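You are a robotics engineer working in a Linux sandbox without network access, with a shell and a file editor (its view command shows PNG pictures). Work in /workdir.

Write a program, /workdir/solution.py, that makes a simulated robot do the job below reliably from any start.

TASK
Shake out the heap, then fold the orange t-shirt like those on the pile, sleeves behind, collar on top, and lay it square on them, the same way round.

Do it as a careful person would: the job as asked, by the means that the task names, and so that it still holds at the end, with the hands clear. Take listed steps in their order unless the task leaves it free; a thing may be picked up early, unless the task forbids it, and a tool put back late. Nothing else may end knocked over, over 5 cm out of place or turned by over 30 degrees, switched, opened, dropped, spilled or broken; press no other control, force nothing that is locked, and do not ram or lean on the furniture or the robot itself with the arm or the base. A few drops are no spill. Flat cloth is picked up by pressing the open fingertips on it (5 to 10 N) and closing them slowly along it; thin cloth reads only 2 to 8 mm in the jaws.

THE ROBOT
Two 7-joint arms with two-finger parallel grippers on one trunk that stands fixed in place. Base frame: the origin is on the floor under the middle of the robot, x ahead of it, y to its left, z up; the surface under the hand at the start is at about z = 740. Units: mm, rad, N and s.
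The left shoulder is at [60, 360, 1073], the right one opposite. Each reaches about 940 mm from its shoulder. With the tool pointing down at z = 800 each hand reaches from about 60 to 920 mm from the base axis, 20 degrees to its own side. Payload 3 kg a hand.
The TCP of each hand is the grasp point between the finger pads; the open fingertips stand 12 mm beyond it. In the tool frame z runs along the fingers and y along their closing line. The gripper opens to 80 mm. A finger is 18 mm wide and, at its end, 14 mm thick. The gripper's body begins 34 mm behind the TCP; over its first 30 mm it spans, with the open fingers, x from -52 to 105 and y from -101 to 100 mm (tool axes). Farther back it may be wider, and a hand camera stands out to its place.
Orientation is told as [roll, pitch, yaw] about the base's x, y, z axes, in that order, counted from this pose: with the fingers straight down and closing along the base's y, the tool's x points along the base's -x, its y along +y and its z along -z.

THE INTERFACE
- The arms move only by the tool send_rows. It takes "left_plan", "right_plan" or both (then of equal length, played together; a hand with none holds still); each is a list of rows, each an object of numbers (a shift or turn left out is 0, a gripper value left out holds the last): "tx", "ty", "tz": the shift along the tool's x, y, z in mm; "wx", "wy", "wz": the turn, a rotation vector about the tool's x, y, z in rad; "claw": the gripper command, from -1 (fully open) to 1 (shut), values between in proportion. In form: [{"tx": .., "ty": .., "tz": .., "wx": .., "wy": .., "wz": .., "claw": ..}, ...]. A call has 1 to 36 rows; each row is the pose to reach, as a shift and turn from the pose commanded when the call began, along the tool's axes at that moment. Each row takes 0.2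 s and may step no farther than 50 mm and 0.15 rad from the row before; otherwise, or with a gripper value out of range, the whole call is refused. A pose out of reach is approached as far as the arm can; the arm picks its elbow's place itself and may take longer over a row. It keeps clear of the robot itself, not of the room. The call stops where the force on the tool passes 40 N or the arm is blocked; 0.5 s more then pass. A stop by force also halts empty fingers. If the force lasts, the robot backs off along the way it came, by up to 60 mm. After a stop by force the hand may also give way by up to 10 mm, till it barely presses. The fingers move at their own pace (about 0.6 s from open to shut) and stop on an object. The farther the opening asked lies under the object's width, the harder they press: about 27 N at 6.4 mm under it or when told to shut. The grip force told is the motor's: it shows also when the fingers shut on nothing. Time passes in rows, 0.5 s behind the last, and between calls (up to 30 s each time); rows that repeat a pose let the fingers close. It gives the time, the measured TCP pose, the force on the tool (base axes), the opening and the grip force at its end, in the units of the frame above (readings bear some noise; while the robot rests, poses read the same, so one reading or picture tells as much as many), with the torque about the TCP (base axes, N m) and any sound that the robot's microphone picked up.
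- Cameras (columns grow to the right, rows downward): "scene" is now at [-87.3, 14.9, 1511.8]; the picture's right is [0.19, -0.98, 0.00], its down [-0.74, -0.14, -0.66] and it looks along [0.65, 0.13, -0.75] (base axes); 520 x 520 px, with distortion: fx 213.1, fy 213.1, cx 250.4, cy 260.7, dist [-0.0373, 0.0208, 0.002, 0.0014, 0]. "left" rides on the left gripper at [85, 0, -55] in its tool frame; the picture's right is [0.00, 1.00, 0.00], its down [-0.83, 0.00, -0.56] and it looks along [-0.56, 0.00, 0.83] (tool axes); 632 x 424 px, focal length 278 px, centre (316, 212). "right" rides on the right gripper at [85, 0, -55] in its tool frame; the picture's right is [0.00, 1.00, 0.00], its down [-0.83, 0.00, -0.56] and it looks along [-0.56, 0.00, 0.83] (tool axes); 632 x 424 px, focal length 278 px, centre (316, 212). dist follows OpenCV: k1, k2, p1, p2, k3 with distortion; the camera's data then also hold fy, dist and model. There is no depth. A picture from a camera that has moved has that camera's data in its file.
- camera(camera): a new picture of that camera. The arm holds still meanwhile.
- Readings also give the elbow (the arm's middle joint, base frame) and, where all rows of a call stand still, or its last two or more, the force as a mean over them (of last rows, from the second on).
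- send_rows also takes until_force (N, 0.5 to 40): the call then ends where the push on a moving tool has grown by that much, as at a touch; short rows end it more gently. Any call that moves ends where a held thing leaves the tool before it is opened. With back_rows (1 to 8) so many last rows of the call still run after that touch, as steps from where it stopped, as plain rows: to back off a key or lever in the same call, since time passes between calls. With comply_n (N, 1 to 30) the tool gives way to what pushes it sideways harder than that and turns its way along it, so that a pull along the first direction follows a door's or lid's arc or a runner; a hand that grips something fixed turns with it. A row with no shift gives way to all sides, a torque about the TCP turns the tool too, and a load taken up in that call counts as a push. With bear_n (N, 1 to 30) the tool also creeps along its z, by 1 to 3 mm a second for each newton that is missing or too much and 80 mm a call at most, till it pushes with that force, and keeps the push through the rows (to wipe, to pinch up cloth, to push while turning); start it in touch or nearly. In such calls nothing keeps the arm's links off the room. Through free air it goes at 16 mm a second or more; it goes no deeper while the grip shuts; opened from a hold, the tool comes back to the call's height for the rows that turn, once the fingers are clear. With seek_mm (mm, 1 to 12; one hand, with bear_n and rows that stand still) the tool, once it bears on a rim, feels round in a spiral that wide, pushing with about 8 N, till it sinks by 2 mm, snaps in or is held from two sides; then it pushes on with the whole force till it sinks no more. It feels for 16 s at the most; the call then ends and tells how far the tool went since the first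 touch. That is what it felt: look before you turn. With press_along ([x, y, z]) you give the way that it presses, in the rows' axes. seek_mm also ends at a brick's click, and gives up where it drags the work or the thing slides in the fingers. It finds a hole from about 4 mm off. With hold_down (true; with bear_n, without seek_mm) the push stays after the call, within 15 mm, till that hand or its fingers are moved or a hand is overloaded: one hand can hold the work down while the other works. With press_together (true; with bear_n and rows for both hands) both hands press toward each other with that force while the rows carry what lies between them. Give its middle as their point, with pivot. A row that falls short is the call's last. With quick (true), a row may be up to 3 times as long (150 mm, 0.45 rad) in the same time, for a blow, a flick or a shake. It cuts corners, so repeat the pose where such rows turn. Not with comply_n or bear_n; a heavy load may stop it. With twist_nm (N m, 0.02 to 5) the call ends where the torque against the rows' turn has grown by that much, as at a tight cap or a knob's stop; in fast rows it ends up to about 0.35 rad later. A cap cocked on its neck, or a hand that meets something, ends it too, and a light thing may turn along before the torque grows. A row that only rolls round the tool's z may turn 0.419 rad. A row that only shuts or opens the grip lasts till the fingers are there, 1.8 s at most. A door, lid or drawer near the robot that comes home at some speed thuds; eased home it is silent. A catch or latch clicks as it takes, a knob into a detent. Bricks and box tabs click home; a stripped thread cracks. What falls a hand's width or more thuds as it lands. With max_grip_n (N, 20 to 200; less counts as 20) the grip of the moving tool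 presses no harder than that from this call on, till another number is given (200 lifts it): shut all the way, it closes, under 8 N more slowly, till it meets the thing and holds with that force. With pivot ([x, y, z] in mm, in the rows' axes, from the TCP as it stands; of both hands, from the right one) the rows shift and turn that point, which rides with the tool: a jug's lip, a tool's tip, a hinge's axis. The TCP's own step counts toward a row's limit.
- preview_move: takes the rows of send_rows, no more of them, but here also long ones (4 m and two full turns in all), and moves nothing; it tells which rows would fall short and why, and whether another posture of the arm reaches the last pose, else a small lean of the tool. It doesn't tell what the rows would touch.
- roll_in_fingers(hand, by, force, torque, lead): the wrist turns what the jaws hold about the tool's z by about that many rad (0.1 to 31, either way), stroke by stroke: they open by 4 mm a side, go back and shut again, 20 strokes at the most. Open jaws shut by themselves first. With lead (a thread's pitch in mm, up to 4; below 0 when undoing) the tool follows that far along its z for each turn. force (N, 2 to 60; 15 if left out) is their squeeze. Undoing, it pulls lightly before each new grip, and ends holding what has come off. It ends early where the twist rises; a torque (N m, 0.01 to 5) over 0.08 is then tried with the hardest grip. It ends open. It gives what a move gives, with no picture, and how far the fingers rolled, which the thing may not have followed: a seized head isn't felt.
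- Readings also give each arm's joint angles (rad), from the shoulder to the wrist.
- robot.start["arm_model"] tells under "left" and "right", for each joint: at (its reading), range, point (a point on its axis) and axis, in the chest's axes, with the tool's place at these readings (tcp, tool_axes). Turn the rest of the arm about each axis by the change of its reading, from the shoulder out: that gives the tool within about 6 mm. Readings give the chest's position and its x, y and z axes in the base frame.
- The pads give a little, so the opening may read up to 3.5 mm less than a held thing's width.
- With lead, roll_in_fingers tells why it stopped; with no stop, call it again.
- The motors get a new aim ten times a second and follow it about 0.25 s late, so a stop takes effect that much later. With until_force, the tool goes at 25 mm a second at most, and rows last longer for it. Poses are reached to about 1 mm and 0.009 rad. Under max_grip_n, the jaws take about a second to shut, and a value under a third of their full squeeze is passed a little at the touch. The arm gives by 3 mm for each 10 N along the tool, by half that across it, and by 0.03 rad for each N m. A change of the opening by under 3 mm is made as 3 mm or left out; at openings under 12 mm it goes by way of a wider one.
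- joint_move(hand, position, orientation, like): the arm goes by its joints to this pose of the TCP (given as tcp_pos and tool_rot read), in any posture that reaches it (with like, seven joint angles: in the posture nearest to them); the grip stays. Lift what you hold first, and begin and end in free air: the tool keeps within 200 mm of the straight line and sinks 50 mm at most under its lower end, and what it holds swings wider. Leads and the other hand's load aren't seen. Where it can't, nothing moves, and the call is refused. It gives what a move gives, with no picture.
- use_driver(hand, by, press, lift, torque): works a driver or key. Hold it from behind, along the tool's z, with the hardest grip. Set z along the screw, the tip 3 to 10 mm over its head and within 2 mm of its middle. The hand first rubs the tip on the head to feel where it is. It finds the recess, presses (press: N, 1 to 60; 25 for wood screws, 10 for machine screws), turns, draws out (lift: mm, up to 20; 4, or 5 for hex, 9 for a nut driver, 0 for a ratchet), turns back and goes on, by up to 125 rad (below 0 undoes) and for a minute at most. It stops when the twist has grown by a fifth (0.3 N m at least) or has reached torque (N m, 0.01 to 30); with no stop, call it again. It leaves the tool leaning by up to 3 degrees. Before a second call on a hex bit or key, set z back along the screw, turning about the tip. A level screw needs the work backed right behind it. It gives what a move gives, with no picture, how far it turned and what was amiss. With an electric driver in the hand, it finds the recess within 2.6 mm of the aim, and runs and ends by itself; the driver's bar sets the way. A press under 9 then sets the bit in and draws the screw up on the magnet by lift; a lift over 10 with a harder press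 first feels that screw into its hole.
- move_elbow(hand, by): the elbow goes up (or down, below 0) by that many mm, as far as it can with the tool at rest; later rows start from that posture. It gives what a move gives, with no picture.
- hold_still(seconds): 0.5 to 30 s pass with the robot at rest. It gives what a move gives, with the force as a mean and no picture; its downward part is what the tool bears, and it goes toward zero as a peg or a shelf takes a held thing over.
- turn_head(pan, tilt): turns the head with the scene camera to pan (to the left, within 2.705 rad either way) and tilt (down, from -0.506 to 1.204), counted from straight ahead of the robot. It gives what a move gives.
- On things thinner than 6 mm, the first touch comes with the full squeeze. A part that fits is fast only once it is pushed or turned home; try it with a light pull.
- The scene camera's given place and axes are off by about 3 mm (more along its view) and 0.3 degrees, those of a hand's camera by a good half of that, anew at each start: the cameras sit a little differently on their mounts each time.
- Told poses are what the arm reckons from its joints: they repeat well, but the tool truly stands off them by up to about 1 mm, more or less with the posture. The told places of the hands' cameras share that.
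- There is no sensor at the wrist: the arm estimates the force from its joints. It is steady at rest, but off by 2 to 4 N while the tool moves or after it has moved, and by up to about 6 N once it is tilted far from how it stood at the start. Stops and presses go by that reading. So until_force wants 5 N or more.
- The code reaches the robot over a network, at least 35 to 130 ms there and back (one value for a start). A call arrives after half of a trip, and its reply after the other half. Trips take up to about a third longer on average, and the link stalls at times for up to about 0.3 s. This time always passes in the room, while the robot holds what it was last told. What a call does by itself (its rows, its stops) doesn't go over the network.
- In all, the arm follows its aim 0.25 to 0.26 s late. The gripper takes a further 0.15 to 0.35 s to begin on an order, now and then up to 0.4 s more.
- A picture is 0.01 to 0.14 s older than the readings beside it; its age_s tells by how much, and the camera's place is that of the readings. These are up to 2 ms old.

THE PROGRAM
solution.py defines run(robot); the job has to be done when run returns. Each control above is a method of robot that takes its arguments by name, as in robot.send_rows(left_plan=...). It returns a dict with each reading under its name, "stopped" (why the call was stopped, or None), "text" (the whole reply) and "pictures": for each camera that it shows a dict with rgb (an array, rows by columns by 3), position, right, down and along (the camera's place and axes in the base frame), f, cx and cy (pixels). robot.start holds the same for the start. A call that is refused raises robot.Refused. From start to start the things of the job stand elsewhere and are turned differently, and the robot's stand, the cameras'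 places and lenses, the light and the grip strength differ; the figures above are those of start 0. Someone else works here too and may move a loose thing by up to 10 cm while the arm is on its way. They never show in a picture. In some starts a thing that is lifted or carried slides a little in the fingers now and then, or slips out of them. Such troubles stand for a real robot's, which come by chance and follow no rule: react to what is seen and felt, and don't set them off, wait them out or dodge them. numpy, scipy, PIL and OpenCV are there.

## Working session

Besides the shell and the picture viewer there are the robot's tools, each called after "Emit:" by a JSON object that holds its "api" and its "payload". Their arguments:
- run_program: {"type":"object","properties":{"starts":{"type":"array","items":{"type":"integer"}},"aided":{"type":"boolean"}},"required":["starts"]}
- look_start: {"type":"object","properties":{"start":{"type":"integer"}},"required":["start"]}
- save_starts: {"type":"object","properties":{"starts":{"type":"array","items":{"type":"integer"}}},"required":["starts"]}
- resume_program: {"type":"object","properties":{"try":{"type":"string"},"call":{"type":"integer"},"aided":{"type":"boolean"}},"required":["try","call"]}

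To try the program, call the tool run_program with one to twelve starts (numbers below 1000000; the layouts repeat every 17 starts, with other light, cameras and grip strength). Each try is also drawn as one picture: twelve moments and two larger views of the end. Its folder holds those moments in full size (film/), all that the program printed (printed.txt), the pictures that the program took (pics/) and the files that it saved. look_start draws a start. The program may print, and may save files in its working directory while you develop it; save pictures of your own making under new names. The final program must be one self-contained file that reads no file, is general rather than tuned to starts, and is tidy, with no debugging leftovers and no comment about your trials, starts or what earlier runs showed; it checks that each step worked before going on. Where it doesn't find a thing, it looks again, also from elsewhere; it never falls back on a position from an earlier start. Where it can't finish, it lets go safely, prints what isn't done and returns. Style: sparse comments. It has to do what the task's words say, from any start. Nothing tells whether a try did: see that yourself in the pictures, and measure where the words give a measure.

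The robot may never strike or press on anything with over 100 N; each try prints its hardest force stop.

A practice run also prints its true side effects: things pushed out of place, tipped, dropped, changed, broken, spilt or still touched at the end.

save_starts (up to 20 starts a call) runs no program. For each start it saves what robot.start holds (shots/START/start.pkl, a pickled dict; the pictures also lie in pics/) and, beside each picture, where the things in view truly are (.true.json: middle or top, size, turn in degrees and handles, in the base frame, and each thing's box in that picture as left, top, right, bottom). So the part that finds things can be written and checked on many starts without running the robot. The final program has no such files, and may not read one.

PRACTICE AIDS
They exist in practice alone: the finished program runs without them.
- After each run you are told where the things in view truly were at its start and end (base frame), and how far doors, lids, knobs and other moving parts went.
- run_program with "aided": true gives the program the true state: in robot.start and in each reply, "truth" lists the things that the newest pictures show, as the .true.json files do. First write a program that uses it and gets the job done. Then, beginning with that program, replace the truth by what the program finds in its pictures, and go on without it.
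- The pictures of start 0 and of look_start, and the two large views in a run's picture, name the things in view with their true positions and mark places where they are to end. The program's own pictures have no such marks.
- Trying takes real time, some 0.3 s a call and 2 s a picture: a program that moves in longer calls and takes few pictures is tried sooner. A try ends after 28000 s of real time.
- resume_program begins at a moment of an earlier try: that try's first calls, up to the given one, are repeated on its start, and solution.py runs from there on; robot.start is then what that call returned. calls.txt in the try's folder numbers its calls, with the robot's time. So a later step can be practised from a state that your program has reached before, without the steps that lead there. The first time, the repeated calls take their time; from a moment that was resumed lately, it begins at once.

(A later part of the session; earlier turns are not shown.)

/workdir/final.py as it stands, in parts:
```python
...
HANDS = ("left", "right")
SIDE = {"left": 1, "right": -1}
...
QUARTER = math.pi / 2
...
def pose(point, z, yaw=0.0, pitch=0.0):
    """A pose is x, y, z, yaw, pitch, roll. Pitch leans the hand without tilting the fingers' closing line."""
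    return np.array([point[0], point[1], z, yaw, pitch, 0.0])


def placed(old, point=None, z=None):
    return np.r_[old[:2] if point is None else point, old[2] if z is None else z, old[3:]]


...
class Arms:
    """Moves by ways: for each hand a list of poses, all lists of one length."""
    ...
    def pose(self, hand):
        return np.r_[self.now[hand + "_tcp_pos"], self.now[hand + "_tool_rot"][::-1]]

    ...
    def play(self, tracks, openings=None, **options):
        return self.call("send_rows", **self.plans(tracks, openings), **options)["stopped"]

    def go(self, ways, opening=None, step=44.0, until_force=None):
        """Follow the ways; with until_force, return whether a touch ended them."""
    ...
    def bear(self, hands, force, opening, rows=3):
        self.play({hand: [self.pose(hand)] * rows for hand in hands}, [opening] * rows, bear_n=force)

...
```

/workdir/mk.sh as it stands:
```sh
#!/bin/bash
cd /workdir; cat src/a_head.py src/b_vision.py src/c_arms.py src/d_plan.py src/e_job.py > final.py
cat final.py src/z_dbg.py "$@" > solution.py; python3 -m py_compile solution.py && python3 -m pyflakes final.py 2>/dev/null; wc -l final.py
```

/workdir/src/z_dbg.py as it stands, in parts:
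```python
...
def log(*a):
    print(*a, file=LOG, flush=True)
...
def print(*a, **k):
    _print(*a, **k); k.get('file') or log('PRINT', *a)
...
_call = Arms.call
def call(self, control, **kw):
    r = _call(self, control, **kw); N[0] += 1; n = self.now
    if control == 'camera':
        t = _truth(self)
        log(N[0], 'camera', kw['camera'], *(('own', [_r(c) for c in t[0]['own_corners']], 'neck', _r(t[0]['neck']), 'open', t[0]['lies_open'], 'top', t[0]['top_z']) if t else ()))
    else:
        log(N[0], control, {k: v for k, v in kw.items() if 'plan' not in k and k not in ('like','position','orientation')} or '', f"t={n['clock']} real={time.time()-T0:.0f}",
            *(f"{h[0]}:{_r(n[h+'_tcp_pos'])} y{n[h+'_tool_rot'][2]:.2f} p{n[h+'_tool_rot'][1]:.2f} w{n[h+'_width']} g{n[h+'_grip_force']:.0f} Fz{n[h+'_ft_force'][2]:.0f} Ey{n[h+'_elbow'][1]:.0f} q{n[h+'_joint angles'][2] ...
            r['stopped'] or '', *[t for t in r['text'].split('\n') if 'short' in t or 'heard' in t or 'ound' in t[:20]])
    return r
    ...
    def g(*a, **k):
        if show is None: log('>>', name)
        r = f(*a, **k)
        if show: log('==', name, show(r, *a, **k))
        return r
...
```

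View /workdir/v/a.png

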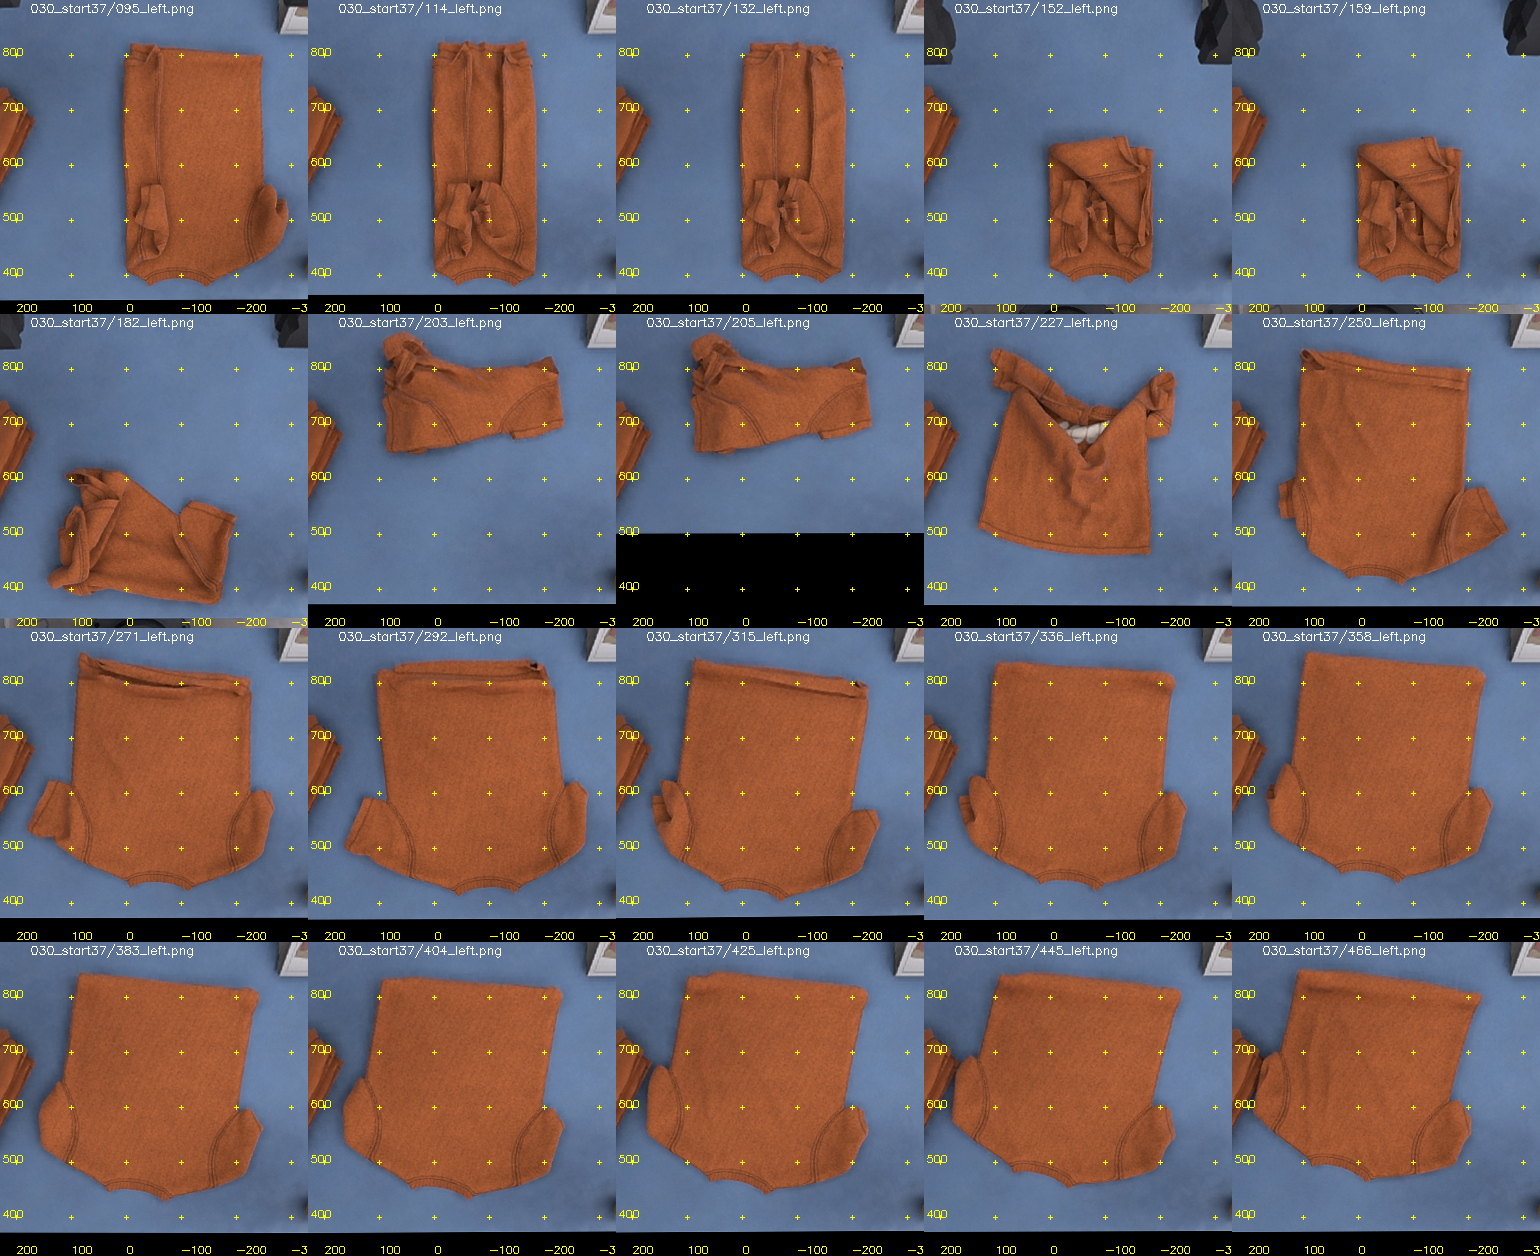

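```bash
cd /workdir; python3 - <<'E'
import re
L=[l for l in open('runs/030_start37/log.txt') if ' send_rows' in l or 'joint_move' in l]
pat=re.compile(r'([lr]):\[(-?\d+), (-?\d+), (-?\d+)\] y(\S+) p(\S+) w(\S+) g(\S+) Fz(\S+) Ey(\S+) q(\S+)')
seq={'l':[],'r':[]}; out=[]; ey=[]
for l in L:
    t=float(re.search(r't=([\d.]+)',l).group(1))
    for m in pat.finditer(l):
        h=m.group(1); w=float(m.group(7))
        if h=='l': ey.append((float(m.group(10)),float(m.group(11)),l[:4]))
        if w<14: seq[h].append(f"{w}/{m.group(8)}")
        elif seq[h]: out.append(h+' '+' '.join(seq[h])); seq[h]=[]
print('\n'.join(out[8:60]))
print(sorted(ey)[-5:], max(abs(e[1]) for e in ey))
E
```

```text
l 7.5/17 7.5/16 7.0/15 7.0/15 7.0/15 7.0/16 7.0/15
r 2.6/41 2.6/41 2.6/41 2.6/41 2.6/41 2.6/41 2.6/41
l 9.0/38 9.0/38 9.0/38 9.0/38 9.0/38 9.0/38
r 6.1/16 6.1/16 4.9/41 5.2/41 5.2/41 5.2/41
l 3.5/41 3.5/41 3.5/41 3.5/41 3.5/41 3.5/41
r 3.2/41 3.2/41 3.2/41 3.2/41 3.2/41 3.2/40
l 4.9/5 4.9/4 3.2/41 3.2/41 3.2/41 3.2/41 3.2/40 3.2/41
r 2.6/41 2.6/41 2.6/41 2.6/42 2.6/41 2.3/41 2.3/41 2.6/41
l 6.1/8 6.1/8 5.8/6 5.8/6 5.8/6 5.8/6
r 6.1/12 6.1/12 4.9/41 4.9/40 4.9/41 4.9/41
l 2.9/41 2.9/41 2.6/41 2.9/41 2.9/41 2.9/41
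r 4.9/41 4.9/41 4.9/41 4.9/41 4.9/42 4.9/41
l 6.1/2 3.8/41 3.8/41 3.8/41 3.8/42 3.8/41 3.8/41 3.8/41
r 4.9/4 3.2/41 3.2/41 3.2/41 3.2/42 3.2/41 3.2/41 3.2/41
l 6.4/7 6.4/6 3.8/41 3.8/40 3.8/41 3.8/41
r 4.6/6 4.6/5 3.2/42 3.2/41 3.2/41 3.2/41
l 5.2/41 5.2/41 5.2/41 5.2/41 5.2/41 5.2/41
r 4.3/41 4.3/41 4.3/41 4.3/41 4.3/41 4.3/41
l 6.7/13 6.7/12 6.4/11 6.4/12 6.4/11 6.4/11
r 4.6/41 4.6/41 4.6/41 4.6/41 4.6/41 4.6/41
l 6.4/10 6.4/10 6.4/10 6.4/9 6.4/10 6.4/10
r 4.6/41 4.6/41 4.6/41 4.6/41 4.6/41 4.6/41
l 6.4/16 6.4/16 6.4/16 6.4/16 6.4/16 6.4/16
r 6.7/9 6.7/10 6.7/9 6.7/9 6.7/9 6.7/9
l 4.6/41 4.6/41 4.6/41 4.6/41 4.6/41 4.6/40
r 6.7/14 6.7/15 6.7/14 6.7/14 6.7/14 6.7/14
l 7.0/13 7.0/12 7.0/13 7.0/13 7.0/12 7.0/12
r 7.2/13 7.2/13 7.0/13 7.0/13 7.0/13 7.0/13
l 6.4/14 6.4/14 6.4/13 6.4/13 6.4/13 6.4/13
r 6.7/15 6.7/14 6.4/14 6.4/14 6.4/14 6.4/14
l 6.7/11 6.7/12 6.7/10 6.7/11 6.7/11 6.7/10
r 7.5/11 7.5/11 7.0/10 7.0/10 7.0/9 7.0/10
l 7.2/17 7.2/18 7.0/16 7.0/16 7.0/17 7.0/17
r 7.2/13 7.2/13 7.0/12 7.0/11 7.0/11 7.0/12
l 7.5/16 7.5/16 7.0/14 7.0/14 7.0/14 7.0/14
r 8.1/16 8.1/16 7.2/14 7.2/14 7.2/13 7.5/13
l 7.2/16 7.2/16 7.0/14 7.0/15 7.0/15 7.0/15
r 7.5/16 7.5/16 7.5/15 7.5/16 7.5/15 7.5/16
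l 7.5/12 7.5/13 7.2/11 7.2/11 7.2/11 7.2/12
r 7.5/25 7.5/24 7.2/23 7.2/24 7.2/24 7.2/24
l 7.0/12 7.0/11 6.7/10 6.7/10 6.7/11 6.7/10
r 7.5/15 7.5/16 7.2/16 7.2/15 7.2/15 7.2/15
l 6.1/9 6.1/8 5.5/7 5.5/7 5.5/7 5.8/6
r 7.5/16 7.5/16 7.2/16 7.2/15 7.2/16 7.2/15
l 5.2/40 5.2/42 5.2/41 5.2/41 5.2/41 5.2/41
r 7.2/12 7.2/11 7.2/11 7.2/12 7.2/12 7.2/12
l 4.9/41 4.9/41 4.6/41 4.9/41 4.9/41 4.9/41
r 6.1/41 6.1/41 6.1/41 6.1/40 6.1/41 6.1/41
l 4.6/41 4.6/41 4.6/41 4.6/42 4.6/41 4.6/41
r 7.5/8 7.5/8 7.5/8 7.5/8 7.5/8 7.5/8
l 6.7/15 6.7/15 6.1/13 6.1/14 6.1/13 6.4/14
r 7.5/13 7.5/13 7.2/12 7.2/12 7.2/12 7.2/11
[(365.0, -0.0, '120 '), (365.0, 0.0, '340 '), (365.0, 0.0, '829 '), (378.0, 0.3, '115 '), (387.0, -0.2, '42 s')] 0.8
```

```bash
cd /workdir; python3 - <<'E'
p='src/z_dbg.py'; s=open(p).read()
s=s.replace("""def call(self, control, **kw):
""","""LIMIT = [420]
class Enough(BaseException): pass
_run = run
def run(robot):
    try: main(robot)
    except Enough: print('dev: time is up')
main = _run
def call(self, control, **kw):
    if self.now['clock'] - self.robot.start['clock'] > LIMIT[0]: raise Enough
""")
open(p,'w').write(s)
E
cat > dev/x2.py <<'E'


LIMIT[0] = 110
def main(robot):
    arms = Arms(robot)
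    arms.go({h: [pose((700, -90 + SIDE[h] * 110), 900, -SIDE[h] * QUARTER)] for h in HANDS}, 35)
    k = 0
    for rep in range(2):
      for name, ops, opt in (('ramp', 35 * (1 - np.linspace(0, 1, 7)[1:]), {}), ('ramp14', [30, 25, 20, 15, 0, 0], {}), ('direct', [0] * 4, {}),
                             ('rampmax', 35 * (1 - np.linspace(0, 1, 7)[1:]), {'max_grip_n': 60})):
        x = 760 - 60 * (k % 4); k += 1
        log('>>', name)
        arms.go({h: [pose((x, -90 + SIDE[h] * 110), z, -SIDE[h] * QUARTER) for z in (780, 760)] for h in HANDS}, 35)
        arms.bear(HANDS, 7, 35)
        arms.play({h: [placed(arms.pose(h), arms.pose(h)[:2] + (0.3 * (j + 1), 0)) for j in range(len(ops))] for h in HANDS}, ops, bear_n=7, **opt)
        arms.go({h: [placed(arms.pose(h), z=775)] for h in HANDS})
        if name != 'rampmax':
            arms.play({h: [arms.pose(h)] * 2 for h in HANDS}, [0, 0], max_grip_n=60)
        arms.play({h: [placed(arms.pose(h), z=780)] for h in HANDS}, [35], max_grip_n=200)
E
./mk.sh dev/x2.py
```

```text
1020 final.py
```

Emit:
{"api": "resume_program", "payload": {"try": "027_start37", "call": 47}}

```text
start 37: the program ran to its end; ended at 190 s after 47 calls; force stops 0; side effects: none; picture: runs/031_start37/film.png
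truly, at the start (base frame, mm): orange t-shirt middle [514.0, 80.0, 772.0], its own corners (two of the hem, then the upper outer ends) [[436.0, 67.0, 741.0], [507.0, 83.0, 741.0], [573.0, -14.0, 741.0], [452.0, 151.0, 741.0]], the middle of its top edge [600.0, 65.0, 745.0], 21% lying open; folded orange t-shirt middle [644.0, 292.0, 771.0], turned -111.0 degrees; folded orange t-shirt middle [638.0, 288.0, 750.0], turned -113.0 degrees; honey jar middle [411.0, -345.0, 777.0], turned 0.0 degrees; jam jar middle [411.0, -421.0, 777.0], turned 0.0 degrees; gift crate middle [610.0, -535.0, 763.0], turned -90.0 degrees; leaflet middle [934.0, -485.0, 873.0], turned -90.0 degrees
truly, at the end (base frame, mm): orange t-shirt middle [629.0, -87.0, 749.0], its own corners (two of the hem, then the upper outer ends) [[788.0, 62.0, 742.0], [777.0, -242.0, 741.0], [574.0, -270.0, 749.0], [578.0, 77.0, 750.0]], the middle of its top edge [476.0, -84.0, 742.0], 72% lying open; honey jar middle [411.0, -345.0, 777.0], turned 0.0 degrees; folded orange t-shirt middle [638.0, 288.0, 750.0], turned -113.0 degrees; folded orange t-shirt middle [644.0, 292.0, 771.0], turned -111.0 degrees; jam jar middle [411.0, -421.0, 777.0], turned 0.0 degrees; gift crate middle [610.0, -535.0, 763.0], turned -90.0 degrees; pillar candle middle [411.0, -497.0, 781.0], turned 0.0 degrees; tea tin middle [411.0, -573.0, 780.0], turned 0.0 degrees; leaflet middle [934.0, -485.0, 873.0], turned -90.0 degrees
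```

```bash
cd /workdir; sed -e 's/\[[0-9, -]*\] y[-0-9.]* p[-0-9.]*//g' -e 's/Ey[-0-9]* q[-0-9.]*//g' -e 's/send_rows//' runs/031_start37/log.txt | cut -c1-140 | grep -v "w3[45]\..* w3[45]"
```

```text
>> ramp
4  {'bear_n': 7} t=109.3 real=483 l: w6.1 g7 Fz7  r: w3.2 g41 Fz6  
5   t=111.4 real=495 l: w2.9 g41 Fz0  r: w3.2 g41 Fz1  
6  {'max_grip_n': 60} t=112.4 real=502 l: w2.9 g41 Fz0  r: w3.2 g41 Fz1  
>> ramp14
10  {'bear_n': 7} t=124.3 real=553 l: w3.8 g7 Fz8  r: w4.1 g7 Fz7  
11   t=125.3 real=559 l: w3.8 g6 Fz-0  r: w4.1 g7 Fz1  
12  {'max_grip_n': 60} t=126.2 real=563 l: w3.8 g6 Fz-0  r: w4.1 g7 Fz0  
>> direct
16  {'bear_n': 7} t=132.6 real=590 l: w2.3 g41 Fz7  r: w3.5 g41 Fz8  
17   t=133.4 real=595 l: w2.3 g41 Fz-1  r: w3.5 g41 Fz-1  
18  {'max_grip_n': 60} t=134.4 real=598 l: w2.3 g41 Fz-1  r: w3.5 g40 Fz0  
>> rampmax
22  {'bear_n': 7, 'max_grip_n': 60} t=141.2 real=623 l: w2.6 g41 Fz7  r: w2.0 g41 Fz9  
23   t=142.1 real=628 l: w2.6 g41 Fz-2  r: w2.0 g40 Fz0  
>> ramp
27  {'bear_n': 7} t=154.4 real=680 l: w5.5 g5 Fz6  r: w3.8 g41 Fz7  
28   t=155.7 real=687 l: w3.2 g41 Fz-1  r: w3.8 g41 Fz0  
29  {'max_grip_n': 60} t=156.7 real=692 l: w3.2 g40 Fz-1  r: w3.8 g41 Fz0  
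>> ramp14
33  {'bear_n': 7} t=168.9 real=745 l: w5.2 g5 Fz7  r: w2.9 g41 Fz7  
34   t=170.4 real=753 l: w3.2 g41 Fz-1  r: w2.9 g41 Fz2  
35  {'max_grip_n': 60} t=171.4 real=756 l: w3.2 g41 Fz-1  r: w2.9 g41 Fz2  
>> direct
39  {'bear_n': 7} t=178.2 real=782 l: w3.2 g41 Fz8  r: w2.9 g42 Fz8  
40   t=179.1 real=787 l: w3.2 g41 Fz-1  r: w2.9 g41 Fz0  
41  {'max_grip_n': 60} t=180.1 real=790 l: w3.2 g41 Fz-1  r: w2.9 g41 Fz0  
>> rampmax
45  {'bear_n': 7, 'max_grip_n': 60} t=188.0 real=820 l: w3.5 g41 Fz6  r: w3.2 g41 Fz7  
46   t=188.8 real=824 l: w3.5 g41 Fz-1  r: w3.2 g42 Fz-0  
```

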